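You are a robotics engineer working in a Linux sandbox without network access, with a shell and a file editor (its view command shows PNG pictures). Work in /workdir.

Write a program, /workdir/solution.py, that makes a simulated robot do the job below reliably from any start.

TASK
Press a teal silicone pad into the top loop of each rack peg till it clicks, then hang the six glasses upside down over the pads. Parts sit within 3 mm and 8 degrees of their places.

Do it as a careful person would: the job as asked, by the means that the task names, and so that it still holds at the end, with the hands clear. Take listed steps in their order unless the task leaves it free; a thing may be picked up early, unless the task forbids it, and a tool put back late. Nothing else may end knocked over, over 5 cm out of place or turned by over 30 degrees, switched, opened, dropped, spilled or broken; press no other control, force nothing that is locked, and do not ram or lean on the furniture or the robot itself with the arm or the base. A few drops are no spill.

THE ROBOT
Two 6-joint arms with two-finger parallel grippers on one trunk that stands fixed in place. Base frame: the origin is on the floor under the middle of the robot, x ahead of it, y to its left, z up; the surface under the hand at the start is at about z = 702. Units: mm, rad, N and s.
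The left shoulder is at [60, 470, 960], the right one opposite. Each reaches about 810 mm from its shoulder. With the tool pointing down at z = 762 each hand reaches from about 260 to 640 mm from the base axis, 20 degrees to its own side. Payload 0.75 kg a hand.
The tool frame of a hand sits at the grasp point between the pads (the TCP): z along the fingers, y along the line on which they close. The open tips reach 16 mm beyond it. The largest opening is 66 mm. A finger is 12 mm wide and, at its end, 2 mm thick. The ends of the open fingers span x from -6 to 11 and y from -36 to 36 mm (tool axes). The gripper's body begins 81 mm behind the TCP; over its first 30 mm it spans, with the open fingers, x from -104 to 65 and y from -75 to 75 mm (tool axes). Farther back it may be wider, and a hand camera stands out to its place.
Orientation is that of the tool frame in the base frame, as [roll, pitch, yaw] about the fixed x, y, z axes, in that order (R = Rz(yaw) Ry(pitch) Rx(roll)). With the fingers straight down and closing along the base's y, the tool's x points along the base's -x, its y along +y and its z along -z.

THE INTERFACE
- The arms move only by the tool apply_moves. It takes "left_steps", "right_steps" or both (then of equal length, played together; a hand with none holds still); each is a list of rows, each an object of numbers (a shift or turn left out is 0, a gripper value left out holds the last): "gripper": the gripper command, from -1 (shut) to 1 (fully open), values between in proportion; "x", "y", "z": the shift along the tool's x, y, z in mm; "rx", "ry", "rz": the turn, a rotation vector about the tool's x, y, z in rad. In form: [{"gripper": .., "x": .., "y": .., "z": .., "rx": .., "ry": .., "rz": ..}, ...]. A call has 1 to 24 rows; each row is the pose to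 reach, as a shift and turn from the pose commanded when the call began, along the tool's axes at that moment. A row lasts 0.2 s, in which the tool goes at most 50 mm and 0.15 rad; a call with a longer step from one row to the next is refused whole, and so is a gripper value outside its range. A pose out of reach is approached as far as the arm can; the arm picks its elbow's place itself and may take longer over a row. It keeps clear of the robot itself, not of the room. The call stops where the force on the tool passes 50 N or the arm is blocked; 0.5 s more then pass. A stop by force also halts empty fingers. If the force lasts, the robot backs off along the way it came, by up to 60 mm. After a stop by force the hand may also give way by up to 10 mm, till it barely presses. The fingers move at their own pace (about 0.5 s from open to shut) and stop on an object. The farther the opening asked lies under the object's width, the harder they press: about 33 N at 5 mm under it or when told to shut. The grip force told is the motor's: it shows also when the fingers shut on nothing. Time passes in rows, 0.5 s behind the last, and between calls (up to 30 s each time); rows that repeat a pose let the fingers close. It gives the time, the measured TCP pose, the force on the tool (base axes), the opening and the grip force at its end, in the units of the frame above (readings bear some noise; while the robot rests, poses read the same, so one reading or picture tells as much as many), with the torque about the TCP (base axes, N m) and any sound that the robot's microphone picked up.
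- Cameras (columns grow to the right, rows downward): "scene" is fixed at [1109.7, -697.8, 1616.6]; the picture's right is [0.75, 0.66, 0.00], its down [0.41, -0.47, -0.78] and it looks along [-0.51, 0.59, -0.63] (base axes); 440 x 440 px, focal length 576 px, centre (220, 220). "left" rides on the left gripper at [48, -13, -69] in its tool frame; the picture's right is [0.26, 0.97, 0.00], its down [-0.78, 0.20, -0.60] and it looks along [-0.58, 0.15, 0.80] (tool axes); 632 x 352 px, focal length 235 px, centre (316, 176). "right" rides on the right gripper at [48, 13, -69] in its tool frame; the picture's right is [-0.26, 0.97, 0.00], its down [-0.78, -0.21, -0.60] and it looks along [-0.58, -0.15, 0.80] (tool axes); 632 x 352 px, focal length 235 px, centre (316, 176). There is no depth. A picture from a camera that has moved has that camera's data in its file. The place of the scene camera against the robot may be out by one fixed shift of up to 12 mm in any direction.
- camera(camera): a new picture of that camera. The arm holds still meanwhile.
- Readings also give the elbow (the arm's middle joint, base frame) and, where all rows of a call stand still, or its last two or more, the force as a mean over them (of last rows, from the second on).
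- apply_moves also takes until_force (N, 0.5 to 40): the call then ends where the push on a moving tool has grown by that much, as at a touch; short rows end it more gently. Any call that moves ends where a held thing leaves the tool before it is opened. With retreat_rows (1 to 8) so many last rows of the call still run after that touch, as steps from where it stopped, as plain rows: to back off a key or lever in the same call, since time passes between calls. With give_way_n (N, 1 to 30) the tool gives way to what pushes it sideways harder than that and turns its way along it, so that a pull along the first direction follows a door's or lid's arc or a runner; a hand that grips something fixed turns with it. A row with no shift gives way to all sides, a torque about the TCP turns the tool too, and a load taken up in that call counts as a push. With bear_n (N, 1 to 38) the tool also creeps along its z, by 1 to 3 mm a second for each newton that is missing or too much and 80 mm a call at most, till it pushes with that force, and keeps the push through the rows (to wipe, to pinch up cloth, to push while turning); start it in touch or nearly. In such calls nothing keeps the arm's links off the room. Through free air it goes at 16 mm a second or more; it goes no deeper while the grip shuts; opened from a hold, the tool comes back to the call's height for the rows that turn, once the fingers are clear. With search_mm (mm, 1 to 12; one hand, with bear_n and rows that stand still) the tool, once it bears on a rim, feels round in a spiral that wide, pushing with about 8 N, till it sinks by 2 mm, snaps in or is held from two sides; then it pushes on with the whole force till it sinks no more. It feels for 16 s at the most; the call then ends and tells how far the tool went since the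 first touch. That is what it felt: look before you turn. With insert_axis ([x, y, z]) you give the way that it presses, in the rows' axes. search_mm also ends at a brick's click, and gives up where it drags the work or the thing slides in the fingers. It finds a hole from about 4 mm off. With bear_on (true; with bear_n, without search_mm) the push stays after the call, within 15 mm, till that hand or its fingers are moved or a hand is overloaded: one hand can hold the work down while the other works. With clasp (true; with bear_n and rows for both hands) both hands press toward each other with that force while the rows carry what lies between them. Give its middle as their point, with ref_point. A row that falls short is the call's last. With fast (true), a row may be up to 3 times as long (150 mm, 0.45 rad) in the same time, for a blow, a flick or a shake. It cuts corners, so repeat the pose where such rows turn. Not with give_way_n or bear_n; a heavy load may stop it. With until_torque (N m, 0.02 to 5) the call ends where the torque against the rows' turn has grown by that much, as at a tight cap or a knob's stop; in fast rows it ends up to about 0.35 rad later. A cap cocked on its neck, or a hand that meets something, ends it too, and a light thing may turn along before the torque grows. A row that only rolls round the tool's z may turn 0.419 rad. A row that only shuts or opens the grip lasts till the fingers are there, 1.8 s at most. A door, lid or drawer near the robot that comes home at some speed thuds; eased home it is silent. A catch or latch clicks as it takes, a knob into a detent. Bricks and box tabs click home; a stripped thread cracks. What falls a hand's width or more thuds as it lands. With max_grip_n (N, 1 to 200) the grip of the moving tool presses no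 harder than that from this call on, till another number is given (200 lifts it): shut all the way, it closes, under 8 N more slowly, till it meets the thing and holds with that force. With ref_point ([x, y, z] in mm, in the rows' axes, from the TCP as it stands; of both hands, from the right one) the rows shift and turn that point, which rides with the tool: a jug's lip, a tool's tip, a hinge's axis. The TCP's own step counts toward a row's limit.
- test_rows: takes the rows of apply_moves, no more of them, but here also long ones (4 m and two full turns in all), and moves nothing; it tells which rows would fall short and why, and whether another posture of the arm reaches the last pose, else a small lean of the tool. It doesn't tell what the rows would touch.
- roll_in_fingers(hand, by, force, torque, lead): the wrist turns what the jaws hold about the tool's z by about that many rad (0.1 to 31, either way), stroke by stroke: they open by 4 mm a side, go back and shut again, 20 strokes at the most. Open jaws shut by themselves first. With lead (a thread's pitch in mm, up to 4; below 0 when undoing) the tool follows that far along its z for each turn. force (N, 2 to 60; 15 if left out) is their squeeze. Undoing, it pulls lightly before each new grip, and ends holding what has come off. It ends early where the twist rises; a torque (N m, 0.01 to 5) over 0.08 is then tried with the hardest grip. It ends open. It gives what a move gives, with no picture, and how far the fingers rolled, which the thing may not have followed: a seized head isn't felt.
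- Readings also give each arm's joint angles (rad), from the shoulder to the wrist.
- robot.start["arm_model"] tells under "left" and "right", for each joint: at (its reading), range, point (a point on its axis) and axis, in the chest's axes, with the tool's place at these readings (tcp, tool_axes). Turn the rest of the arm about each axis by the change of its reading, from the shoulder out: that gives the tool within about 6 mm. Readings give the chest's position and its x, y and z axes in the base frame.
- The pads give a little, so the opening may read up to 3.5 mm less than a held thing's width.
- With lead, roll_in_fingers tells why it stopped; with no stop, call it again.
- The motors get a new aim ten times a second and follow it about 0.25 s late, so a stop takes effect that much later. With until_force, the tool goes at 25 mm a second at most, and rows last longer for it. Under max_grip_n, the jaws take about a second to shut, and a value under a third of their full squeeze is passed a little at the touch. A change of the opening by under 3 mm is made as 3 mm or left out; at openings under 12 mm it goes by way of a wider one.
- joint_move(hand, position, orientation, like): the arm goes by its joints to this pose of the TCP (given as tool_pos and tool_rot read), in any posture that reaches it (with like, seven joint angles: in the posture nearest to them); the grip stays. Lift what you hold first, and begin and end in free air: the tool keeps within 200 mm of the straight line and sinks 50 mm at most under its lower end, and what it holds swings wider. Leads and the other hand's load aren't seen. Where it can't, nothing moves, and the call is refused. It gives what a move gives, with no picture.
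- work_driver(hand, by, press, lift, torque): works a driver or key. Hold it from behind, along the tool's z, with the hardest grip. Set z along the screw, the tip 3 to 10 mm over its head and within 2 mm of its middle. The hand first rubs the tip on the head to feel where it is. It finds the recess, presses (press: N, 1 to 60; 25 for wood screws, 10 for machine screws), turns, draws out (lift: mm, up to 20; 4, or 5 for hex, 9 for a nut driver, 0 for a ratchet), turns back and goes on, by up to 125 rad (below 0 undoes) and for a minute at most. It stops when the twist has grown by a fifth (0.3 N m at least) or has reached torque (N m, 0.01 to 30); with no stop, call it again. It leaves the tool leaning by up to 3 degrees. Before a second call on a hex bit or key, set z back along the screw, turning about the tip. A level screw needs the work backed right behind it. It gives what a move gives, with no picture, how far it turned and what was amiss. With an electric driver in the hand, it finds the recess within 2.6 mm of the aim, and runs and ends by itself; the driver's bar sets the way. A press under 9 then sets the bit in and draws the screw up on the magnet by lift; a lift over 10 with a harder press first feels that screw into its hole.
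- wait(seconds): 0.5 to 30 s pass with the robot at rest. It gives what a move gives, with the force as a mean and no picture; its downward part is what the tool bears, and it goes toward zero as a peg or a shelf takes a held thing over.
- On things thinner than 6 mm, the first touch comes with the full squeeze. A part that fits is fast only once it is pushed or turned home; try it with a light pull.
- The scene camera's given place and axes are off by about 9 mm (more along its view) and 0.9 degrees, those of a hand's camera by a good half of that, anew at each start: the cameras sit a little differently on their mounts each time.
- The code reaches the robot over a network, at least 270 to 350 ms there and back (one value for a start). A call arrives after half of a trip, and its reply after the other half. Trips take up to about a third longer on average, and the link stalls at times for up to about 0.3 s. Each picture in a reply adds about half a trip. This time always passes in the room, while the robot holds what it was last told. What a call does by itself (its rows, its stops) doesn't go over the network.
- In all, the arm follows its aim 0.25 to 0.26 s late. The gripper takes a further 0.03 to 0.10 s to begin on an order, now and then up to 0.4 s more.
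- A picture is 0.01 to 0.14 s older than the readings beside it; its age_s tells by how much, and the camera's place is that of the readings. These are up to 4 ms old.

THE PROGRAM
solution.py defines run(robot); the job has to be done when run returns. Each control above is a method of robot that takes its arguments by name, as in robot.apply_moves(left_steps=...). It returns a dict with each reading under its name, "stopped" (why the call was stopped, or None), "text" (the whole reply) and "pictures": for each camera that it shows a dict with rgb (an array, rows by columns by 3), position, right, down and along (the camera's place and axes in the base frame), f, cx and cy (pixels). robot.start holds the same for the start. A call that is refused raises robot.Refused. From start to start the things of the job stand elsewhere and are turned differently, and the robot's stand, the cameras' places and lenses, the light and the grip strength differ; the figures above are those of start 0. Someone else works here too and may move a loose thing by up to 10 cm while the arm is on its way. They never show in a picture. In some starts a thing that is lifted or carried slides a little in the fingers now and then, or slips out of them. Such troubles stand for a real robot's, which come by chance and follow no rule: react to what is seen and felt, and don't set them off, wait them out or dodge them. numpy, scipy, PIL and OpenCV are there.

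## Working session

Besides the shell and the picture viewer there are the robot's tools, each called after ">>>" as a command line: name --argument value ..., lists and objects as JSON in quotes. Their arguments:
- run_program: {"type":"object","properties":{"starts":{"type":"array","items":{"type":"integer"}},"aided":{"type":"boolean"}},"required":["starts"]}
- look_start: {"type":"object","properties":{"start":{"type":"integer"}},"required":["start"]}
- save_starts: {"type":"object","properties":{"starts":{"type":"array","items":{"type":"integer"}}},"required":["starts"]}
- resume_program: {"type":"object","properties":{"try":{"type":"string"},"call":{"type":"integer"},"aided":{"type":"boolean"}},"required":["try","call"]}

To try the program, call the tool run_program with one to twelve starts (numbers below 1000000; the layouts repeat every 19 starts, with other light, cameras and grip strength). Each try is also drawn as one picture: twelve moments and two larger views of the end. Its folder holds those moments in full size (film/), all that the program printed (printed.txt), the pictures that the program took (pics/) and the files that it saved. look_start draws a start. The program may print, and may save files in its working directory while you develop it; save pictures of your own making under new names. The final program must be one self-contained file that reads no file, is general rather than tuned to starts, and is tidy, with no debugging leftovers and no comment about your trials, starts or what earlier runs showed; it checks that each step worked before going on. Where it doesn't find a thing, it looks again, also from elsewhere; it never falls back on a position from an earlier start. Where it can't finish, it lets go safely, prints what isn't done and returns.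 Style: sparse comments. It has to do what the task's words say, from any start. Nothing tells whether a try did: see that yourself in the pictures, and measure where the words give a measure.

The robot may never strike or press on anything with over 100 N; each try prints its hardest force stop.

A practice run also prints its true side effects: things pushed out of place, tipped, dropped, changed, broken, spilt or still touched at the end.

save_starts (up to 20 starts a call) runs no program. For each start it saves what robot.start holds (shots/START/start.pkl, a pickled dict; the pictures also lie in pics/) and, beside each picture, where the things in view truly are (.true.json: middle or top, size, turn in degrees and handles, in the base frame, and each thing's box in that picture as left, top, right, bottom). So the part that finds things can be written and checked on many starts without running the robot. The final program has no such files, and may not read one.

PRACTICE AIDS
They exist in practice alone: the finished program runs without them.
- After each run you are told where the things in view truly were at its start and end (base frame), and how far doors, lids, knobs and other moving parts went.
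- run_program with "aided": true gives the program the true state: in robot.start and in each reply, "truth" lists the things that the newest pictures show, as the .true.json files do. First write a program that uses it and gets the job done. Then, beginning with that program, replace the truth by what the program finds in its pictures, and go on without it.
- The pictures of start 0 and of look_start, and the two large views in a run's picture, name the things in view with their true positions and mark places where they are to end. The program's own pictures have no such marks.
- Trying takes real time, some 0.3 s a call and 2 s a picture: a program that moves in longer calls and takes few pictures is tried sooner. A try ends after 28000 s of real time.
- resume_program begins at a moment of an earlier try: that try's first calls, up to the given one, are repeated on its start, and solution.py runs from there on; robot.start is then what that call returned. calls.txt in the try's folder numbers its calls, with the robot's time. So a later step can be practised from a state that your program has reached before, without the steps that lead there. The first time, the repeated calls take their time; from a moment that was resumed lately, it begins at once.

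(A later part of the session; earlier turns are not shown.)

>>> run_program --starts '[25,2,4,13,3,9,20,14]' --aided true

```text
start 25: the program ran to its end; ended at 1785 s after 818 calls; force stops 0; side effects: none; picture: runs/094_start25/film.png
truly, at the start (base frame, mm): embossed glass middle [402.0, 429.0, 760.0], turned -114.0 degrees; embossed glass middle [506.0, 563.0, 760.0], turned -70.0 degrees; embossed glass middle [433.0, 274.0, 760.0], turned 77.0 degrees; embossed glass middle [570.0, 280.0, 760.0], turned 38.0 degrees; embossed glass middle [592.0, 422.0, 760.0], turned 63.0 degrees; embossed glass middle [763.0, 236.0, 760.0], turned 87.0 degrees; silicone pad middle [488.0, -210.0, 716.0], turned -108.0 degrees; silicone pad middle [448.0, 93.0, 716.0], turned 14.0 degrees; silicone pad middle [393.0, -197.0, 716.0], turned 87.0 degrees; silicone pad middle [583.0, -144.0, 716.0], turned 146.0 degrees; silicone pad middle [457.0, -8.0, 716.0], turned 178.0 degrees; silicone pad middle [553.0, -226.0, 716.0], turned -79.0 degrees; glass rack middle [609.0, 81.0, 823.0], turned -80.0 degrees; drip tray middle [609.0, 81.0, 716.0], turned -80.0 degrees
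truly, at the end (base frame, mm): embossed glass middle [667.0, 70.0, 843.0], turned -129.0 degrees; embossed glass middle [673.0, 164.0, 843.0], turned -138.0 degrees; embossed glass middle [539.0, 81.0, 843.0], turned -126.0 degrees; embossed glass middle [548.0, 175.0, 843.0], turned -60.0 degrees; embossed glass middle [659.0, -22.0, 843.0], turned 128.0 degrees; embossed glass middle [532.0, -13.0, 843.0], turned -63.0 degrees; tea box flap middle [653.0, -366.0, 784.0], turned to 144.5 degrees (shut 0.0, open 160.0); crisp box middle [592.0, -468.0, 730.0], turned -101.0 degrees
truly, parts that move: tea box flap turns from 0 (shut) to 160 (open) degrees: 144.5 at the start, 144.5 to 144.5 on the way, 144.5 at the end; left table drawer slides from 0 (shut) to 440 (open) mm: 78.6 at the start, 78.6 to 78.6 on the way, 78.6 at the end

start 2: the program ran to its end; ended at 1766 s after 794 calls; force stops 0; side effects: none; picture: runs/094_start2/film.png
truly, at the start (base frame, mm): embossed glass middle [259.0, 490.0, 761.0], turned 22.0 degrees; embossed glass middle [445.0, 540.0, 761.0], turned -26.0 degrees; embossed glass middle [372.0, 335.0, 761.0], turned 56.0 degrees; embossed glass middle [343.0, 184.0, 761.0], turned 13.0 degrees; embossed glass middle [528.0, 464.0, 761.0], turned 91.0 degrees; embossed glass middle [675.0, 288.0, 761.0], turned 121.0 degrees; silicone pad middle [417.0, -72.0, 717.0], turned 109.0 degrees; silicone pad middle [513.0, -118.0, 717.0], turned 129.0 degrees; silicone pad middle [334.0, 44.0, 717.0], turned 163.0 degrees; silicone pad middle [454.0, -173.0, 717.0], turned 102.0 degrees; silicone pad middle [593.0, -56.0, 717.0], turned -61.0 degrees; silicone pad middle [540.0, -197.0, 717.0],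 turned -145.0 degrees; glass rack middle [521.0, 138.0, 823.0], turned -72.0 degrees; drip tray middle [521.0, 138.0, 717.0], turned -72.0 degrees
truly, at the end (base frame, mm): embossed glass middle [594.0, 136.0, 844.0], turned 161.0 degrees; embossed glass middle [594.0, 43.0, 844.0], turned -160.0 degrees; embossed glass middle [467.0, 137.0, 844.0], turned -81.0 degrees; embossed glass middle [596.0, 230.0, 844.0], turned 66.0 degrees; embossed glass middle [467.0, 232.0, 844.0], turned 118.0 degrees; embossed glass middle [464.0, 46.0, 844.0], turned -71.0 degrees; crisp box middle [583.0, -407.0, 733.0], turned -93.0 degrees; glass rack middle [531.0, 146.0, 823.0], turned -91.0 degrees
truly, parts that move: tea box flap turns from 0 (shut) to 160 (open) degrees: 150.3 at the start, 150.3 to 150.3 on the way, 150.3 at the end; left table drawer slides from 0 (shut) to 440 (open) mm: 79.9 at the start, 79.9 to 79.9 on the way, 79.9 at the end

start 4: the program ran to its end; ended at 1630 s after 738 calls; force stops 0; side effects: none; picture: runs/094_start4/film.png
truly, at the start (base frame, mm): embossed glass middle [339.0, 394.0, 750.0], turned -60.0 degrees; embossed glass middle [605.0, 467.0, 750.0], turned 13.0 degrees; embossed glass middle [403.0, 272.0, 750.0], turned 17.0 degrees; embossed glass middle [528.0, 153.0, 750.0], turned 37.0 degrees; embossed glass middle [530.0, 330.0, 750.0], turned 91.0 degrees; embossed glass middle [618.0, 228.0, 750.0], turned 114.0 degrees; silicone pad middle [541.0, -408.0, 706.0], turned 120.0 degrees; silicone pad middle [449.0, -84.0, 706.0], turned -94.0 degrees; silicone pad middle [425.0, -298.0, 706.0], turned -165.0 degrees; silicone pad middle [454.0, -168.0, 706.0], turned 59.0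 degrees; silicone pad middle [658.0, -192.0, 706.0], turned -17.0 degrees; silicone pad middle [582.0, -270.0, 706.0], turned -53.0 degrees; glass rack middle [594.0, -22.0, 812.0], turned -74.0 degrees; drip tray middle [594.0, -22.0, 705.0], turned -74.0 degrees
truly, at the end (base frame, mm): embossed glass middle [671.0, -32.0, 833.0], turned 177.0 degrees; embossed glass middle [663.0, -126.0, 833.0], turned -4.0 degrees; embossed glass middle [542.0, -23.0, 833.0], turned 146.0 degrees; embossed glass middle [548.0, 72.0, 833.0], turned -96.0 degrees; embossed glass middle [676.0, 63.0, 833.0], turned -134.0 degrees; embossed glass middle [536.0, -116.0, 833.0], turned -83.0 degrees
truly, parts that move: bottle flip cap turns from 0 (shut) to 150 (open) degrees: 138.2 at the start, 138.2 to 138.2 on the way, 138.2 at the end; tea box flap turns from 0 (shut) to 160 (open) degrees: 136.7 at the start, 136.7 to 136.7 on the way, 136.7 at the end

start 13: the program ran to its end; ended at 1999 s after 944 calls; force stops 0; side effects: none; picture: runs/094_start13/film.png
truly, at the start (base frame, mm): embossed glass middle [332.0, 488.0, 757.0], turned -32.0 degrees; embossed glass middle [673.0, 448.0, 757.0], turned -94.0 degrees; embossed glass middle [351.0, 362.0, 757.0], turned -69.0 degrees; embossed glass middle [348.0, 231.0, 757.0], turned -150.0 degrees; embossed glass middle [572.0, 375.0, 757.0], turned 95.0 degrees; embossed glass middle [683.0, 254.0, 757.0], turned -83.0 degrees; silicone pad middle [514.0, -230.0, 714.0], turned 104.0 degrees; silicone pad middle [573.0, -60.0, 714.0], turned -149.0 degrees; silicone pad middle [375.0, -251.0, 714.0], turned 134.0 degrees; silicone pad middle [396.0, 32.0, 714.0], turned 84.0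 degrees; silicone pad middle [432.0, -67.0, 714.0], turned 12.0 degrees; silicone pad middle [516.0, -118.0, 714.0], turned 171.0 degrees; glass rack middle [536.0, 110.0, 818.0], turned -79.0 degrees; drip tray middle [536.0, 110.0, 713.0], turned -79.0 degrees; folded paper middle [574.0, -187.0, 711.0], its own corners [[564.0, -125.0, 719.0], [577.0, -251.0, 706.0], [584.0, -250.0, 706.0], [570.0, -124.0, 719.0]], 100% lying open; tea box flap middle [572.0, -287.0, 784.0], turned to 143.0 degrees (shut 0.0, open 160.0)
truly, at the end (base frame, mm): embossed glass middle [332.0, 488.0, 757.0], turned -32.0 degrees; embossed glass middle [673.0, 448.0, 757.0], turned -94.0 degrees; embossed glass middle [351.0, 362.0, 757.0], turned -69.0 degrees; embossed glass middle [348.0, 231.0, 757.0], turned -150.0 degrees; embossed glass middle [572.0, 375.0, 757.0], turned 95.0 degrees; embossed glass middle [683.0, 254.0, 757.0], turned -83.0 degrees; silicone pad middle [596.0, 196.0, 872.0], turned 135.0 degrees; silicone pad middle [540.0, 15.0, 717.0], turned -79.0 degrees; silicone pad middle [471.0, 197.0, 872.0], turned 93.0 degrees; silicone pad middle [595.0, 103.0, 872.0], turned -38.0 degrees; silicone pad middle [595.0, 12.0, 872.0], turned 91.0 degrees; silicone pad middle [470.0, 104.0, 872.0], turned 167.0 degrees; tea box flap middle [572.0, -282.0, 779.0], turned to 143.0 degrees (shut 0.0, open 160.0); crisp box middle [537.0, -438.0, 729.0], turned -100.0 degrees
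truly, parts that move: tea box flap turns from 0 (shut) to 160 (open) degrees: 143 at the start, 143 to 143 on the way, 143 at the end; bottle flip cap turns from 0 (shut) to 150 (open) degrees: 131 at the start, 131 to 131 on the way, 131 at the end
Broke off a step: a pad lies where no hand can get at it
Broke off a step: a pad lies where no hand can get at it
Not done: 1 pads aren't in
Not done: 6 glasses aren't hung

start 3: the program ran to its end; ended at 1565 s after 710 calls; force stops 0; side effects: none; picture: runs/094_start3/film.png
truly, at the start (base frame, mm): embossed glass middle [355.0, 323.0, 755.0], turned -19.0 degrees; embossed glass middle [603.0, 403.0, 755.0], turned -156.0 degrees; embossed glass middle [367.0, 165.0, 755.0], turned -87.0 degrees; embossed glass middle [492.0, 158.0, 755.0], turned 27.0 degrees; embossed glass middle [661.0, 269.0, 755.0], turned -168.0 degrees; embossed glass middle [624.0, 114.0, 755.0], turned 72.0 degrees; silicone pad middle [382.0, 63.0, 711.0], turned 65.0 degrees; silicone pad middle [562.0, -302.0, 711.0], turned 155.0 degrees; silicone pad middle [264.0, -343.0, 711.0], turned 178.0 degrees; silicone pad middle [495.0, -355.0, 711.0], turned -74.0 degrees; silicone pad middle [421.0, -299.0, 711.0], turned 113.0 degrees; silicone pad middle [405.0, -118.0, 711.0], turned 130.0 degrees; glass rack middle [560.0, -97.0, 817.0], turned -82.0 degrees; drip tray middle [560.0, -97.0, 710.0], turned -82.0 degrees
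truly, at the end (base frame, mm): embossed glass middle [635.0, -114.0, 838.0], turned -82.0 degrees; embossed glass middle [621.0, -206.0, 838.0], turned -20.0 degrees; embossed glass middle [508.0, -95.0, 838.0], turned 5.0 degrees; embossed glass middle [649.0, -21.0, 838.0], turned -89.0 degrees; embossed glass middle [522.0, -2.0, 838.0], turned 90.0 degrees; embossed glass middle [497.0, -188.0, 838.0], turned 86.0 degrees
truly, parts that move: tea box flap turns from 0 (shut) to 160 (open) degrees: 131 at the start, 131 to 131 on the way, 131 at the end

start 9: the program ran to its end; ended at 1490 s after 700 calls; force stops 5, the hardest at 50 N; side effects: none; picture: runs/094_start9/film.png
truly, at the start (base frame, mm): embossed glass middle [459.0, 292.0, 764.0], turned -23.0 degrees; embossed glass middle [584.0, 236.0, 764.0], turned -82.0 degrees; embossed glass middle [435.0, 168.0, 764.0], turned -66.0 degrees; embossed glass middle [403.0, -25.0, 764.0], turned -168.0 degrees; embossed glass middle [708.0, 176.0, 764.0], turned 45.0 degrees; embossed glass middle [639.0, 39.0, 764.0], turned 82.0 degrees; silicone pad middle [406.0, -121.0, 720.0], turned 60.0 degrees; silicone pad middle [400.0, -209.0, 720.0], turned -142.0 degrees; silicone pad middle [198.0, -437.0, 720.0], turned -70.0 degrees; silicone pad middle [461.0, -389.0, 720.0], turned -159.0 degrees; silicone pad middle [387.0, -373.0, 720.0], turned 40.0 degrees; silicone pad middle [374.0, -303.0, 720.0], turned -49.0 degrees; glass rack middle [560.0, -154.0, 826.0], turned -97.0 degrees; drip tray middle [560.0, -154.0, 719.0], turned -97.0 degrees
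truly, at the end (base frame, mm): embossed glass middle [459.0, 292.0, 764.0], turned -23.0 degrees; embossed glass middle [584.0, 236.0, 764.0], turned -82.0 degrees; embossed glass middle [435.0, 168.0, 764.0], turned -66.0 degrees; embossed glass middle [403.0, -25.0, 764.0], turned -168.0 degrees; embossed glass middle [708.0, 176.0, 764.0], turned 45.0 degrees; embossed glass middle [639.0, 39.0, 764.0], turned 82.0 degrees; silicone pad middle [621.0, -86.0, 754.0], turned 72.0 degrees; silicone pad middle [523.0, -55.0, 882.0], turned -144.0 degrees; silicone pad middle [257.0, -140.0, 720.0], turned 0.0 degrees; silicone pad middle [645.0, -93.0, 882.0], turned -98.0 degrees; silicone pad middle [617.0, -184.0, 882.0], turned -37.0 degrees; silicone pad middle [589.0, -273.0, 882.0], turned -62.0 degrees; folded paper middle [502.0, -448.0, 717.0], its own corners [[513.0, -386.0, 724.0], [485.0, -509.0, 712.0], [492.0, -511.0, 712.0], [518.0, -387.0, 724.0]], 100% lying open; folded paper middle [541.0, -504.0, 715.0], its own corners [[566.0, -447.0, 712.0], [510.0, -558.0, 719.0], [517.0, -561.0, 719.0], [571.0, -449.0, 712.0]], 100% lying open; glass rack middle [558.0, -156.0, 826.0], turned -108.0 degrees; folded paper middle [558.0, -489.0, 719.0], its own corners [[500.0, -469.0, 717.0], [580.0, -517.0, 717.0], [594.0, -483.0, 715.0], [502.0, -464.0, 717.0]], 100% lying open
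truly, parts that move: tea box flap turns from 0 (shut) to 160 (open) degrees: 109.4 at the start, 109.4 to 109.4 on the way, 109.4 at the end
Broke off a step: the right arm finds no clear way
Broke off a step: the right arm finds no clear way
Broke off a step: a pad lies where no hand can get at it
Not done: 2 pads aren't in
Not done: 6 glasses aren't hung

start 20: the program ran to its end; ended at 1569 s after 684 calls; force stops 0; side effects: none; picture: runs/094_start20/film.png
truly, at the start (base frame, mm): embossed glass middle [371.0, 392.0, 764.0], turned 136.0 degrees; embossed glass middle [561.0, 312.0, 764.0], turned 93.0 degrees; embossed glass middle [418.0, 177.0, 764.0], turned 144.0 degrees; embossed glass middle [552.0, 142.0, 764.0], turned 24.0 degrees; embossed glass middle [695.0, 306.0, 764.0], turned 107.0 degrees; embossed glass middle [699.0, 152.0, 764.0], turned 84.0 degrees; silicone pad middle [366.0, -76.0, 720.0], turned -110.0 degrees; silicone pad middle [368.0, -395.0, 720.0], turned 88.0 degrees; silicone pad middle [212.0, -242.0, 720.0], turned -22.0 degrees; silicone pad middle [454.0, -246.0, 720.0], turned 103.0 degrees; silicone pad middle [386.0, -332.0, 720.0], turned -69.0 degrees; silicone pad middle [396.0, -205.0, 720.0], turned -6.0 degrees; glass rack middle [546.0, -65.0, 826.0], turned -91.0 degrees; drip tray middle [546.0, -65.0, 720.0], turned -91.0 degrees; folded paper middle [516.0, -364.0, 717.0], its own corners [[521.0, -301.0, 725.0], [505.0, -426.0, 712.0], [512.0, -427.0, 712.0], [526.0, -301.0, 725.0]], 100% lying open
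truly, at the end (base frame, mm): embossed glass middle [615.0, -86.0, 847.0], turned 120.0 degrees; embossed glass middle [635.0, 7.0, 847.0], turned -23.0 degrees; embossed glass middle [489.0, -58.0, 847.0], turned -1.0 degrees; embossed glass middle [596.0, -176.0, 847.0], turned -116.0 degrees; embossed glass middle [511.0, 34.0, 847.0], turned -127.0 degrees; embossed glass middle [472.0, -148.0, 847.0], turned 152.0 degrees; folded paper middle [516.0, -364.0, 717.0], its own corners [[521.0, -301.0, 725.0], [505.0, -426.0, 712.0], [512.0, -427.0, 712.0], [526.0, -301.0, 725.0]], 100% lying open; tea box flap middle [743.0, -377.0, 1001.0], turned to 127.9 degrees (shut 0.0, open 160.0); crisp box middle [425.0, -600.0, 736.0], turned -112.0 degrees; folded paper middle [560.0, -415.0, 715.0], its own corners [[579.0, -356.0, 712.0], [534.0, -472.0, 720.0], [541.0, -475.0, 719.0], [584.0, -358.0, 712.0]], 100% lying open; folded paper middle [571.0, -453.0, 723.0], its own corners [[506.0, -454.0, 723.0], [636.0, -459.0, 725.0], [636.0, -452.0, 724.0], [506.0, -448.0, 723.0]], 100% lying open; folded paper middle [575.0, -399.0, 720.0], its own corners [[516.0, -385.0, 718.0], [600.0, -425.0, 717.0], [610.0, -390.0, 715.0], [517.0, -380.0, 717.0]], 100% lying open
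truly, parts that move: tea box flap turns from 0 (shut) to 160 (open) degrees: 127.9 at the start, 127.9 to 127.9 on the way, 127.9 at the end; left table drawer slides from 0 (shut) to 440 (open) mm: 0 at the start, 0 to 0 on the way, 0 at the end

start 14: the program ran to its end; ended at 1672 s after 753 calls; force stops 0; side effects: none; picture: runs/094_start14/film.png
truly, at the start (base frame, mm): embossed glass middle [410.0, 402.0, 749.0], turned -104.0 degrees; embossed glass middle [528.0, 443.0, 749.0], turned -64.0 degrees; embossed glass middle [444.0, 263.0, 749.0], turned -15.0 degrees; embossed glass middle [564.0, 204.0, 749.0], turned 24.0 degrees; embossed glass middle [653.0, 365.0, 749.0], turned 98.0 degrees; embossed glass middle [725.0, 223.0, 749.0], turned 86.0 degrees; silicone pad middle [457.0, -197.0, 705.0], turned -126.0 degrees; silicone pad middle [433.0, 13.0, 705.0], turned 116.0 degrees; silicone pad middle [363.0, -257.0, 705.0], turned 82.0 degrees; silicone pad middle [433.0, 126.0, 705.0], turned 74.0 degrees; silicone pad middle [438.0, -79.0, 705.0], turned -30.0 degrees; silicone pad middle [489.0, -284.0, 705.0], turned -123.0 degrees; glass rack middle [579.0, 20.0, 811.0], turned -84.0 degrees; drip tray middle [579.0, 20.0, 705.0], turned -84.0 degrees; folded paper middle [587.0, -280.0, 702.0], its own corners [[584.0, -217.0, 710.0], [584.0, -343.0, 697.0], [592.0, -343.0, 697.0], [590.0, -217.0, 710.0]], 100% lying open
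truly, at the end (base frame, mm): embossed glass middle [641.0, 7.0, 831.0], turned -137.0 degrees; embossed glass middle [650.0, 101.0, 831.0], turned -176.0 degrees; embossed glass middle [515.0, 16.0, 831.0], turned -19.0 degrees; embossed glass middle [636.0, -85.0, 831.0], turned -110.0 degrees; embossed glass middle [524.0, 111.0, 831.0], turned -45.0 degrees; embossed glass middle [509.0, -76.0, 831.0], turned 149.0 degrees; crisp box middle [527.0, -526.0, 718.0], turned -105.0 degrees
truly, parts that move: tea box flap turns from 0 (shut) to 160 (open) degrees: 128.7 at the start, 128.7 to 128.7 on the way, 128.7 at the end
```

```bash
cd /workdir; ./F 094 | cut -c1-200; grep -a "FINAL" runs/094*/log.txt | cut -c10-200 | sed 's/, /,/g'
```

```text
== 094_start13
207 478 slide: off 369.52 [538.16 107.35] 10.99
229 531 slide: off 4.28 [370.66 -220.09] -17.94
402 875 FAILED a pad doesn't click in
449 972 FAILED a pad has moved
503 1079 FAILED a pad doesn't sit right between the fingers
597 1269 ! None thud
602 1277 FAILED a pad doesn't stay in its loop
642 1356 FAILED a pad lies where no hand can get at it
682 1434 FAILED a pad lies where no hand can get at it
722 1513 FAILED a pad lies where no hand can get at it
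726 1520 slide: off 374.97 [365.68 -225.5 ] -17.77
750 1570 FAILED the right arm can't reach
770 1612 slide: off 172.56 [389.96 18.96] -7.94
793 1666 slide: off 65.63 [472.88 114.95] -27.2
813 1710 slide: off 19.03 [533.45 110.4 ] -0.5
838 1768 FAILED a pad lies where no hand can get at it
854 1803 FAILED a pad lies where no hand can get at it
870 1837 FAILED a pad lies where no hand can get at it
886 1874 FAILED a pad lies where no hand can get at it
902 1909 FAILED a pad lies where no hand can get at it
918 1945 FAILED a pad lies where no hand can get at it
934 1980 FAILED a pad lies where no hand can get at it
937 1987 slide: off 18.83 [533.71 110.31] -0.38
941 1997 END []
== 094_start14
190 422 slide: off 307.41 [571.26 16.03] 5.44
209 467 slide: off 9.85 [377.12 -225.09] -27.8
672 1498 slide: off 302.8 [382.24 -221.33] -28.11
698 1554 slide: off 131.48 [444.79 -21.84] -19.93
722 1609 slide: off 66.05 [505.63 26.12] -32.2
745 1661 slide: off 15.49 [572.48 17.13] -3.67
750 1671 END [1.2 0.41 0.56 1. 0.22 1.2 ]
== 094_start2
218 501 slide: off 388.54 [520.76 135.87] 17.27
239 552 slide: off 5.84 [363.26 -222.4 ] -14.5
704 1568 slide: off 391.38 [366.86 -223.87] -15.44
732 1630 slide: off 174.84 [370.01 47.38] -3.57
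761 1695 slide: off 68.84 [469.87 124.99] -24.25
786 1754 slide: off 30.52 [529.86 144.19] -1.14
791 1765 END [1.06 0.4 0.44 0.75 0.62 0.94]
== 094_start20
169 387 slide: off 175.22 [544.56 -72.88] -2.26
189 431 slide: off 3.46 [388.94 -159.24] -42.67
631 1449 slide: off 179.09 [388.38 -161.86] -41.37
655 1510 slide: off 74.1 [470.43 -61.41] -42.16
676 1558 slide: off 16.92 [552.9 -70.76] -12.38
681 1568 END [0.18 1.61 1.26 1.08 0.35 0.93]
== 094_start25
92 202 FAILED a pad has moved
252 539 slide: off 374.33 [604.36 74.89] 9.32
271 588 slide: off 7.29 [381.41 -225.32] -27.77
728 1591 slide: off 375.11 [382.72 -227.59] -27.5
755 1649 slide: off 195.89 [423.97 -2.93] -12.66
782 1710 slide: off 74.58 [530.23 90.49] -33.98
810 1774 slide: off 24.01 [600.5 80.16] -5.39
815 1783 END [0.26 0.25 1.45 1.38 1.11 1.08]
== 094_start3
173 401 slide: off 179.26 [561.67 -93.21] 8.33
191 442 slide: off 2.6 [394.73 -163.82] -46.62
652 1444 slide: off 179.83 [396.16 -164.95] -45.81
677 1503 slide: off 85.65 [477.08 -73.91] -42.64
702 1556 slide: off 25.98 [575.14 -89.24] -7.5
707 1564 END [0.66 0.36 0.8 0.55 1.04 1.38]
== 094_start4
175 388 slide: off 240.59 [593.93 -26.54] 15.59
199 440 slide: off 9.35 [387.78 -158.47] -43.98
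656 1446 slide: off 246.26 [386. -157.71] -43.76
681 1506 slide: off 135.11 [459.7 -38.2] -36.05
703 1559 slide: off 94.07 [505.97 -5.61] -40.95
730 1619 slide: off 33.17 [608.73 -22.35] -4.21
735 1628 END [1.2 0.55 0.63 0.73 0.76 0.66]
== 094_start9
144 326 slide: off 180.98 [560.73 -151.5 ] -6.71
164 370 slide: off 2.28 [396.29 -232.29] -47.27
297 640 FAILED the right arm finds no clear way
297 640 FAILED the right arm finds no clear way
297 640 FAILED the right arm finds no clear way
297 640 FAILED the right arm finds no clear way
297 640 FAILED the right arm finds no clear way
297 640 FAILED the right arm finds no clear way
297 640 FAILED the right arm finds no clear way
300 658 slide: off 183.37 [398.43 -238.81] -47.56
314 686 ! stopped in row 3 (right hand): the force on the tool passed its limit at 50 N 
317 691 FAILED the right arm was stopped in row 3 (right hand): the force on the tool passed its limit at 50 N 
361 778 slide: off 181.34 [399.55 -236.61] -47.53
368 794 ! stopped in row 7 (right hand): the force on the tool passed its limit at 50 N 
371 800 FAILED the right arm was stopped in row 7 (right hand): the force on the tool passed its limit at 50 N 
413 885 slide: off 170.1 [408.65 -229.75] -47.57
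420 900 ! stopped in row 6 (right hand): the force on the tool passed its limit at 50 N 
423 906 FAILED the right arm was stopped in row 6 (right hand): the force on the tool passed its limit at 50 N 
453 970 slide: off 164.89 [412.25 -225.35] -47.7
461 987 ! stopped in row 4 (right hand): the force on the tool passed its limit at 50 N 
464 992 FAILED the right arm was stopped in row 4 (right hand): the force on the tool passed its limit at 50 N 
488 1041 slide: off 158.99 [417.21 -222.05] -47.89
496 1058 ! stopped in row 4 (right hand): the force on the tool passed its limit at 50 N 
499 1064 ! None thud
499 1064 FAILED the right arm was stopped in row 4 (right hand): the force on the tool passed its limit at 50 N 
525 1117 slide: off 153.77 [421.45 -218.85] -48.12
546 1161 slide: off 66.01 [498.36 -127.28] -44.01
567 1205 slide: off 17.76 [560.19 -154.04] -17.53
583 1242 FAILED a pad lies where no hand can get at it
610 1299 FAILED a pad lies where no hand can get at it
622 1329 FAILED a pad lies where no hand can get at it
640 1367 FAILED a pad lies where no hand can get at it
656 1400 FAILED a pad lies where no hand can get at it
678 1445 FAILED a pad lies where no hand can get at it
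690 1474 FAILED a pad lies where no hand can get at it
693 1480 slide: off 17.6 [561.49 -153.9 ] -17.43
697 1488 END []
start13/log.txt:944 1997 FINAL 0 [{'name': 'glass rack','centre': [533.0,112.0,818.0],'size': [257.0,168.0,224.0],'yaw': -90.0,'tilt': 0,'foot_top_z': [706.0,930.0],'handles': [[53
start14/log.txt:753 1671 FINAL [[-0.3,-1.2],[-2.1,-0.7],[0.0,0.1],[0.3,-0.9],[-1.4,-1.4],[-0.3,-0.7]] max 2.18 tilts 180
start2/log.txt:794 1765 FINAL [[-0.4,-1.8],[-1.1,-0.5],[0.2,-0.2],[-1.9,-1.6],[-0.6,-1.3],[-2.3,1.0]] max 2.5 tilts 180
start20/log.txt:684 1568 FINAL [[-0.8,-1.4],[-0.7,-1.2],[-0.2,0.1],[-0.2,-1.2],[-2.3,-0.5],[0.1,1.3]] max 2.31 tilts 180
start25/log.txt:818 1783 FINAL [[-0.8,-2.3],[0.8,-1.2],[0.2,-0.3],[1.3,-1.4],[-0.2,-0.5],[0.4,-1.5]] max 2.46 tilts 180
start3/log.txt:710 1564 FINAL [[0.3,-1.6],[-0.3,-0.4],[-1.0,-0.1],[-0.6,-0.9],[-1.2,0.3],[1.2,0.0]] max 1.66 tilts 180
start4/log.txt:738 1628 FINAL [[-0.1,-0.0],[1.5,0.2],[0.1,-0.9],[-0.9,0.0],[-0.3,0.1],[0.2,0.3]] max 1.56 tilts 180
start9/log.txt:700 1488 FINAL 0 [{'name': 'glass rack','centre': [558.0,-156.0,826.0],'size': [262.0,171.0,229.0],'yaw': -108.0,'tilt': 0,'foot_top_z': [712.0,941.0],'handles': [[5
```

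```bash
cd /workdir && wc -l src/*.py && cat src/z_run.py && cat src/h_cell.py
```

```text
  128 src/a_geometry.py
  200 src/b_arm.py
  129 src/c_image.py
  191 src/d_rack.py
   65 src/e_pad.py
  164 src/f_glass.py
   49 src/g_room.py
  253 src/h_cell.py
  216 src/i_pads.py
  161 src/j_slide.py
  234 src/k_glasses.py
   70 src/l_fallen.py
  111 src/z_run.py
 1971 total
# ---- The job

def hang_next_glass(cell, failures):
    free = [peg for peg in PEG_ORDER if peg not in cell.hung]
    if not free:
        cell.regrips = 0
        return all(inspect_peg(cell, peg) for peg in PEG_ORDER) and not cell.regrips
    if cell.right.glass is None:
        if failures and inspect_peg(cell, free[0]):  # a glass that slipped may have fallen onto its peg
            return False
        fetch_glass(cell, failures)
    if cell.right.glass is not None:
        hang_glass(cell, free[0])
    return False


def fetch_glass(cell, failures):
    """Gets a glass into the right hand, or else a step nearer to that."""
    if cell.glasses:
        arm = take_glass(cell, np.argsort(nearest(cell.glasses, SHOULDER["left"]))[failures % len(cell.glasses)])
        if arm is cell.left and angle_between(arm.tool[:3, 2], -Z) < 24 * DEG:
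            hand_over(cell)
        else:
            set_aside(cell, arm)
    elif failures and cell.fallen:
        retrieve_glass(cell, cell.fallen.pop(failures % len(cell.fallen)))
    else:
        raise Failed("a glass wasn't found")


def empty_hands(cell, keep_glass=False):
    for arm in cell.arms.values():
        if arm.width < 1.2:
            arm.pad = arm.glass = None
        if arm.pad is not None or arm.glass is not None and not (keep_glass and arm.holds_foot):
            set_aside(cell, arm)


def recover(cell):
    near = cell.arms[cell.at_work or "right"].tool[:3, 3]
    empty_hands(cell, keep_glass=True)
    with suppress(Failed):
        cell.seek_rack()
    if cell.right.glass is None:
        cell.survey(near=near)


def persist(cell, step):
    """Repeats a step till it reports the end. After a failure the table is looked over anew."""
    failures = 0
    for _ in range(40):
        SAVE(cell, step.__name__)
        try:
            if failures:
                recover(cell)
            if step(cell, failures):
                return
            failures = 0
        except Failed as reason:
            LOG('FAILED', reason)
            failures += 1
            if failures > 6:
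                raise
    raise Failed("the work doesn't come to an end")


def fill_rack(cell, views):
    cell.survey(views)
    for step in (clear_way, bring_rack, fit_next_pad, hang_next_glass):
        persist(cell, step)


def park(cell):
    for arm in cell.arms.values():
        cell.travel(arm, rest_pose(arm))


def succeeds(stage, *arguments):
    try:
        stage(*arguments)
    except Failed as reason:
        print("Broke off a step:", reason)
        return False
    return True


def work(cell):
    """The rack is drawn near to be filled. Things that it hems in there can be got at once it is back in its place."""
    first_views, cell.home = cell.calibrate(), cell.rack
    LOG(gauge(cell))
    for views in (first_views, []):
        filled = succeeds(fill_rack, cell, views)
        succeeds(empty_hands, cell)
        persist(cell, return_rack)
        if filled:
            break


def run(robot):
    cell = Cell(robot)
    succeeds(work, cell)
    succeeds(park, cell)
    LOG('END', np.array(list(cell.hung.values())))
    FINAL()
    missing = {"pads aren't in": 6 - len(cell.padded), "glasses aren't hung": 6 - len(cell.hung),
               "glasses may hang off the middle of their pads": sum(off > 3 for off in cell.hung.values())}
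    for what, count in missing.items():
        if count:
            print(f"Not done: {count} {what}")
    if cell.home is not None and apart(cell.home, cell.rack) > 47:
        print("Not done: the rack isn't back in its place")
# ---- The work cell: what stands where, and how the arms get about in it

def view_poses(arm, eye, target):
    """Tool poses with the camera at eye and the target in the part of the picture that the fingers leave free."""
    return frame_along(unit(np.subtract(target, eye)), eye) @ turn(2, SPINS) @ turn(0, -0.34) @ inv(arm.eye)


def off_rack(racks, spots):
    """How far spots on the table lie outside the rack's base."""
    return norm(np.maximum(np.abs(place(inv(racks), spots)[..., :2]) - (55, 100), 0)) - 32


def nearest(spots, others):
    """For each spot, the level distance to the nearest of the others."""
    gaps = np.asarray(spots)[..., None, :2] - np.reshape(others, (-1, 3))[:, :2]
    return norm(gaps).min(-1, initial=1e3)


def opens_up(gaps, path, slope, enough):
    """Whether a gap is wide enough all along a path; it may narrow toward both ends."""
    wanted = np.minimum(gaps[0] + slope * norm(path - path[0]), gaps[-1] + slope * norm(path - path[-1]))
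    return (gaps > np.minimum(wanted - 15 * slope, enough)).all()


def rest_pose(arm):
    s = MIRROR[arm.side]
    return pose(aim(s * 20 * DEG, 80 * DEG), (330, -s * 380, 1080))


class Cell:
    def __init__(self, robot):
        self.arms = {side: Arm(robot, side) for side in SIDES}
        self.left, self.right = self.arms.values()
        self.estimate = Estimate(self.arms)
        self.pads, self.glasses, self.fallen = [], [], []
        self.padded, self.hung = set(), {}  # pegs with a pad; pegs with a glass, and by how much it is off
        self.at_work = self.home = self.way = None
        self.regrips = 0
        self.drift = np.array([0.8, 0.2, 0])  # what makes up for a glass's shift as the fingers let go of it

    rack = property(lambda self: self.estimate.rack)
    table = property(lambda self: self.estimate.table)
    size = property(lambda self: self.estimate.size)

    def seat(self, peg):
        """The middle of a seated pad's top, in the rack's frame."""
        return self.size * (LOOPS[peg] + SEATED * Z)

    def hanging(self, peg):
        return shift(self.seat(peg) + self.size * GLASS_BASE * Z) @ turn(0, np.pi)

    def obstacles(self, arm, but=None):
        pad, glass = pad_points(self.size)[:48:6], self.size * GLASS_POINTS
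        fixed = [self.size * RACK_POINTS] + [self.seat(peg) + pad for peg in self.padded]
        fixed += [place(self.hanging(peg), glass) for peg in self.hung if peg != but]
        other = self.left if arm is self.right else self.right
        hand = [hand_corners(other.width)] + ([] if other.glass is None else [place(other.glass, glass)])
        stays_at = rest_pose(other) if self.at_work == other.side else other.tool
        return np.vstack([place(self.rack, np.vstack(fixed)), place(stays_at, np.vstack(hand))]
                         + [spot + pad for spot in self.pads] + [spot + glass for spot in self.glasses]
                         + [place(lying, glass) for lying in self.fallen])

    def room(self, arm, tools, width=OPEN, points=None):
        """The clearance at each of these poses; minus infinity out of reach."""
        room, reached = np.full(len(tools), -np.inf), arm.leeway(tools) > 0.03
        if reached.any():
            points = self.obstacles(arm) if points is None else points
            room[reached] = clearance(arm, arm.inverse(tools[reached]), points, self.table, width)
        return room

    def choose(self, arm, tools, room, cost=0, least=3, plenty=25):
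        """The index of the pose that is clear, easy on the joints and near the arm's posture, or None."""
        turning = np.nan_to_num(np.abs(arm.inverse(tools) - arm.q)[:, 3:].sum(1))
        merit = np.minimum(room, plenty) + 60 * np.minimum(arm.leeway(tools), 0.35) - 1.5 * turning - cost
        return int(np.argmax(np.where(room >= least, merit, -np.inf))) if room.max() >= least else None

    def choose_low(self, arm, tools, width, cost=0):
        """The best of these poses that can also be come at from straight above, or None."""
        room = np.minimum(self.room(arm, tools, width), self.room(arm, shift(60 * Z) @ tools, width))
        best = self.choose(arm, tools, room, cost)
        return None if best is None else tools[best]

    def travel(self, arm, tool, width=None):
        """Goes to a pose, over a detour where the direct way isn't clear."""
        if self.at_work not in (arm.side, None):
            idle, self.at_work = self.arms[self.at_work], None
            self.travel(idle, rest_pose(idle))
        self.at_work = arm.side
        ends, points, random = np.array([arm.tool, tool]), self.obstacles(arm), np.random.default_rng(1)
        goal, width = arm.inverse(tool), width if arm.pad is None and arm.glass is None else None
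        if np.isnan(goal).any():
            raise Failed(f"the {arm.side} arm can't reach")
        outline = np.vstack([hand_corners(OPEN)] + ([] if arm.glass is None else [place(arm.glass, GLASS_POINTS)]))
        for effort in np.linspace(0, 1, 300):
            level = ends[:, 2, 3].min() + random.uniform(0, 400 * effort ** 0.2)
            vias = arm.inverse(shift(np.outer(np.maximum(level - ends[:, 2, 3], 0), Z)) @ ends)
            vias = np.where(np.isnan(vias), [arm.q, goal], vias)
            vias += effort * random.random() * random.normal([0, -0.4, 0, 0, 0, 0], 0.5, (2, 6))
            stops = [arm.q, *np.clip(vias, LOWEST, HIGHEST), goal]
            path = np.vstack([np.linspace(a, b, 16) for a, b in zip(stops, stops[1:])])
            room = clearance(arm, path, points, self.table, max(arm.width, width or 0), arm.glass)
            tools = arm.forward(path)
            tips, height = place(tools, TIP), place(tools, outline)[..., 2].min(1) - self.table
            if opens_up(room, tips, 0.2, max(30 - 43 * effort, 9)) and opens_up(height, tips[:, :2], 0.5, 130):
                LOG('   detour', effort) if effort > 0.3 else 0
                return arm.follow(arm.pace(path, 200 if arm.glass is None else 150), width=width)
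        raise Failed(f"the {arm.side} arm finds no clear way")

    def view(self, arm, eye, target, roll=None):
        """A picture of the target from this place, or None where the hand can't go."""
        tools = view_poses(arm, eye, target)
        q = np.nan_to_num(arm.inverse(tools))
        cost = 5 * np.abs(q[:, 3]) + (0 if roll is None else 20 * np.abs(q[:, 5] - roll))
        best = self.choose(arm, tools, self.room(arm, tools), cost, least=20)
        if best is None:
            return None
        self.travel(arm, tools[best], width=OPEN)
        return arm.look()

    def view_down(self, target, height):
        arm = self.left if target[1] > 0 else self.right
        out = (target - SHOULDER[arm.side]) * [1, 1, 0]
        return self.view(arm, target - unit(out) * max(norm(out) - 470, 0) + height * Z, target)

    def sight_rack(self, arm, view, slid=3.0):
        """Updates the estimate. Returns the rack's pose, as this very picture has it if it shows enough."""
        self.estimate.loosen(slid)
        sighting = self.estimate.sight(arm, view.rgb, 60 if self.hung else 27)
        if sighting is None:
            return self.rack
        self.estimate.absorb([sighting])
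        return arm.camera @ inv(pose(sighting[2], self.size * sighting[2][:3, 3]))

    def find_rack_by_pads(self, view):
        """Hung glasses hide the rack's wires, but the pads show through them."""
        unseen = np.pad(view.hidden[9:-9, 9:-9], 9, constant_values=True)
        sure = np.float32(teal(view.rgb) > 0.15) * ~unseen
        likely = np.where(unseen, np.float32(0.15), sure)
        inner, outer = (np.vstack([self.seat(peg) + ring(radius, 0, 8) for peg in self.padded]) for radius in (10, 24))

        def score(racks, sigma):
            cameras = inv(racks) @ view.camera
            return (sample(blur(likely, sigma), project(cameras, inner))
                    - sample(blur(sure, sigma), project(cameras, outer))).mean(1)

        span = 144 if self.right.glass is None else 48
        steps = grid([0], [0], SPINS[29:44], np.arange(-span, span + 1, 8), np.arange(-span, span + 1, 8), [0])
        rough = self.rack @ twist(steps[np.argmax(score(self.rack @ twist(steps), 5) - 2e-4 * norm(steps))])
        step = search([lambda d, s=s: score(rough @ twist(d), s) for s in (5, 4, 3, 3)], (0, 0, 0.04, 4, 4, 0))
        rack = rough @ twist(step)
        LOG('  by pads', untwist(inv(self.rack) @ rack) * [57, 57, 57, 1, 1, 1], score(rack[None], 2))
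        KEEP('bypads', view=view, rack=rack, size=self.size)
        if score(rack[None], 2)[0] < 0.45:
            return False
        self.estimate.put(rack)
        self.sight_rack(self.right, view)
        return True

    def seek_rack(self):
        for eye in ((-130, -90, 430), (-230, -130, 426), (-160, -250, 446), (-200, 0, 400))[not self.hung:]:
            middle, up = self.rack[:3, 3], 20 if self.hung and self.right.glass is None else 100
            view = self.view(self.right, np.maximum(middle + eye, (280, -400, 0)), middle + up * Z, roll=0)
            if view and (self.find_rack_by_pads(view) if self.hung else self.estimate.find_rack(self.right, view.rgb)):
                TRUE('glass rack', self.rack[:3, 3] + 114.5 * Z)
                return view
        raise Failed("the rack wasn't found")

    def shows_pad(self, view, peg):
        disc = project(inv(self.rack) @ view.camera, self.seat(peg) + ring(12, -3, 24))
        LOG('  shows', sample(np.float32(teal(view.rgb) > 0.25), disc[None]).mean())
        return sample(np.float32(teal(view.rgb) > 0.25), disc[None]).mean() > 0.6

    def fit_camera(self, arm):
        best = 0
        for x, y in ((330, 330), (400, 470), (300, 200)):
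            spot = np.array([x, -MIRROR[arm.side] * y, 1000])
            arm.swing(pose(aim(heading_of(spot - SHOULDER[arm.side]), 115 * DEG), spot))
            widths, pictures = zip(*[(arm.grip(width), arm.look().rgb) for width in (26, 46, OPEN)])
            eye, quality = fit_eye(arm.side, pictures, widths)
            LOG('eye', arm.side, untwist(inv(nominal_eye(arm.side)) @ eye) * [1000, 1000, 1000, 1, 1, 1], quality)
            if quality > best:
                best, arm.eye, self.estimate.eyes[arm.side] = quality, eye, eye
            if best > 0.7:
                break
        arm.swing(rest_pose(arm))

    def calibrate(self):
        """Looks at the rack from many postures, which fixes its pose and the arms' errors. Returns the views."""
        estimate, sightings, views = self.estimate, [], []
        for arm in self.arms.values():
            self.fit_camera(arm)
        self.seek_rack()
        prior = estimate.mean.copy(), estimate.cov + np.diag(np.r_[100, 100, 0, 1, np.zeros(37)] ** 2)
        for arm in (self.right, self.left):
            for bearing, away, up, roll in ((0, 260, 400, 0), (-35, 230, 330, 0), (-10, 260, 290, 0),
                                            (0, 130, 400, 1.5), (40, 260, 400, 1.5), (-30, 200, 400, 2.8),
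                                            (30, 230, 370, -1.5), (0, 150, 400, -2.8)):
                middle = self.rack[:3, 3]
                way = heading_of(SHOULDER[arm.side] - middle) + MIRROR[arm.side] * bearing * DEG
                view = self.view(arm, middle + [away * np.cos(way), away * np.sin(way), up], middle + 100 * Z, roll)
                sighting = view and estimate.sight(arm, view.rgb, 50)
                if sighting:
                    sightings.append(sighting)
                    views.append((arm, arm.q, view))
                    estimate.absorb(sightings, prior)
            if sum(sighting[0] == arm.side for sighting in sightings) < 3:
                raise Failed(f"the {arm.side} camera doesn't make out the rack")
        LOG('rack', estimate.mean[:3], estimate.mean[3] / DEG, self.size * 100, 'zero', estimate.mean[5:11] / DEG, estimate.mean[23:29] / DEG)
        return [view._replace(camera=arm.forward(q) @ arm.eye) for arm, q, view in views]

    def spot_loose_pads(self, views):
        seats, spots, found = place(self.rack, [self.seat(peg) for peg in range(6)]), [], []
        for view in views:
            eye = view.camera[:3, 3]
            spots += [spot for spot, share in spot_pads(view, self.table, self.size) if 0.45 < share < 1.35
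                      and all(norm(np.cross(seats[peg] - eye, unit(spot - eye))) > 25 for peg in self.padded)]
        spots = np.reshape(spots, (-1, 3))
        while len(spots):
            gaps = norm(spots[:, None] - spots)
            gaps = gaps[np.argmax((gaps < 12).sum(1))]
            found.append(np.median(spots[gaps < 12], 0))
            spots = spots[gaps > 28]
        return found

    def spot_loose_glasses(self, views):
        found = spot_glasses(views, (200, -500), (900, 750), self.table, self.size)
        return [spot for spot, score in found if score > 0.32 and off_rack(self.rack, spot) > 22]

    def fallen_glasses(self, views):
        """Looks closely at grainy spots that nothing accounts for. Gives the poses of glasses that lie still there."""
        for spot in spot_grainy(views, self.table):
            if nearest(spot, self.glasses) > 55 and off_rack(self.rack, spot) > 25 and self.view_down(spot + 40 * Z, 230):
                for _ in range(40):
                    before, view = spot, self.arms[self.at_work].look()
                    spot, glass, quality = fit_fallen_glass(view, spot, self.size)
                    if quality < 0.5 or norm(spot - before) < 2:
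                        break
                if quality > 0.5 and nearest(spot, self.glasses) > 65:
                    yield glass

    def survey(self, views=(), near=(300, 0, 0)):
        """Looks over the table from more and more places, till all loose pads and glasses are found."""
        views, wanted = list(views), (6 - len(self.padded), 6 - len(self.hung))
        targets = grid([270, 450, 650], [-430, -230, -30, 130, 320, 510], [self.table + 50])
        targets = targets[np.argsort(nearest(targets, near))]
        for group in [[]] + np.array_split(targets, 6):
            views += filter(None, [self.view_down(target, 340) for target in group])
            pads, glasses = self.spot_loose_pads(views), self.spot_loose_glasses(views) if views else []
            if len(pads) >= wanted[0] and len(glasses) >= wanted[1]:
                break
        self.pads, self.glasses = pads[:wanted[0]], glasses[:wanted[1]]
        self.fallen = list(itertools.islice(self.fallen_glasses(views), wanted[1] - len(self.glasses)))
        LOG('survey', len(views), 'pads', np.reshape(pads, (-1, 3))[:, :2].round().tolist(), 'glasses', np.reshape(glasses, (-1, 3))[:, :2].round().tolist())
```

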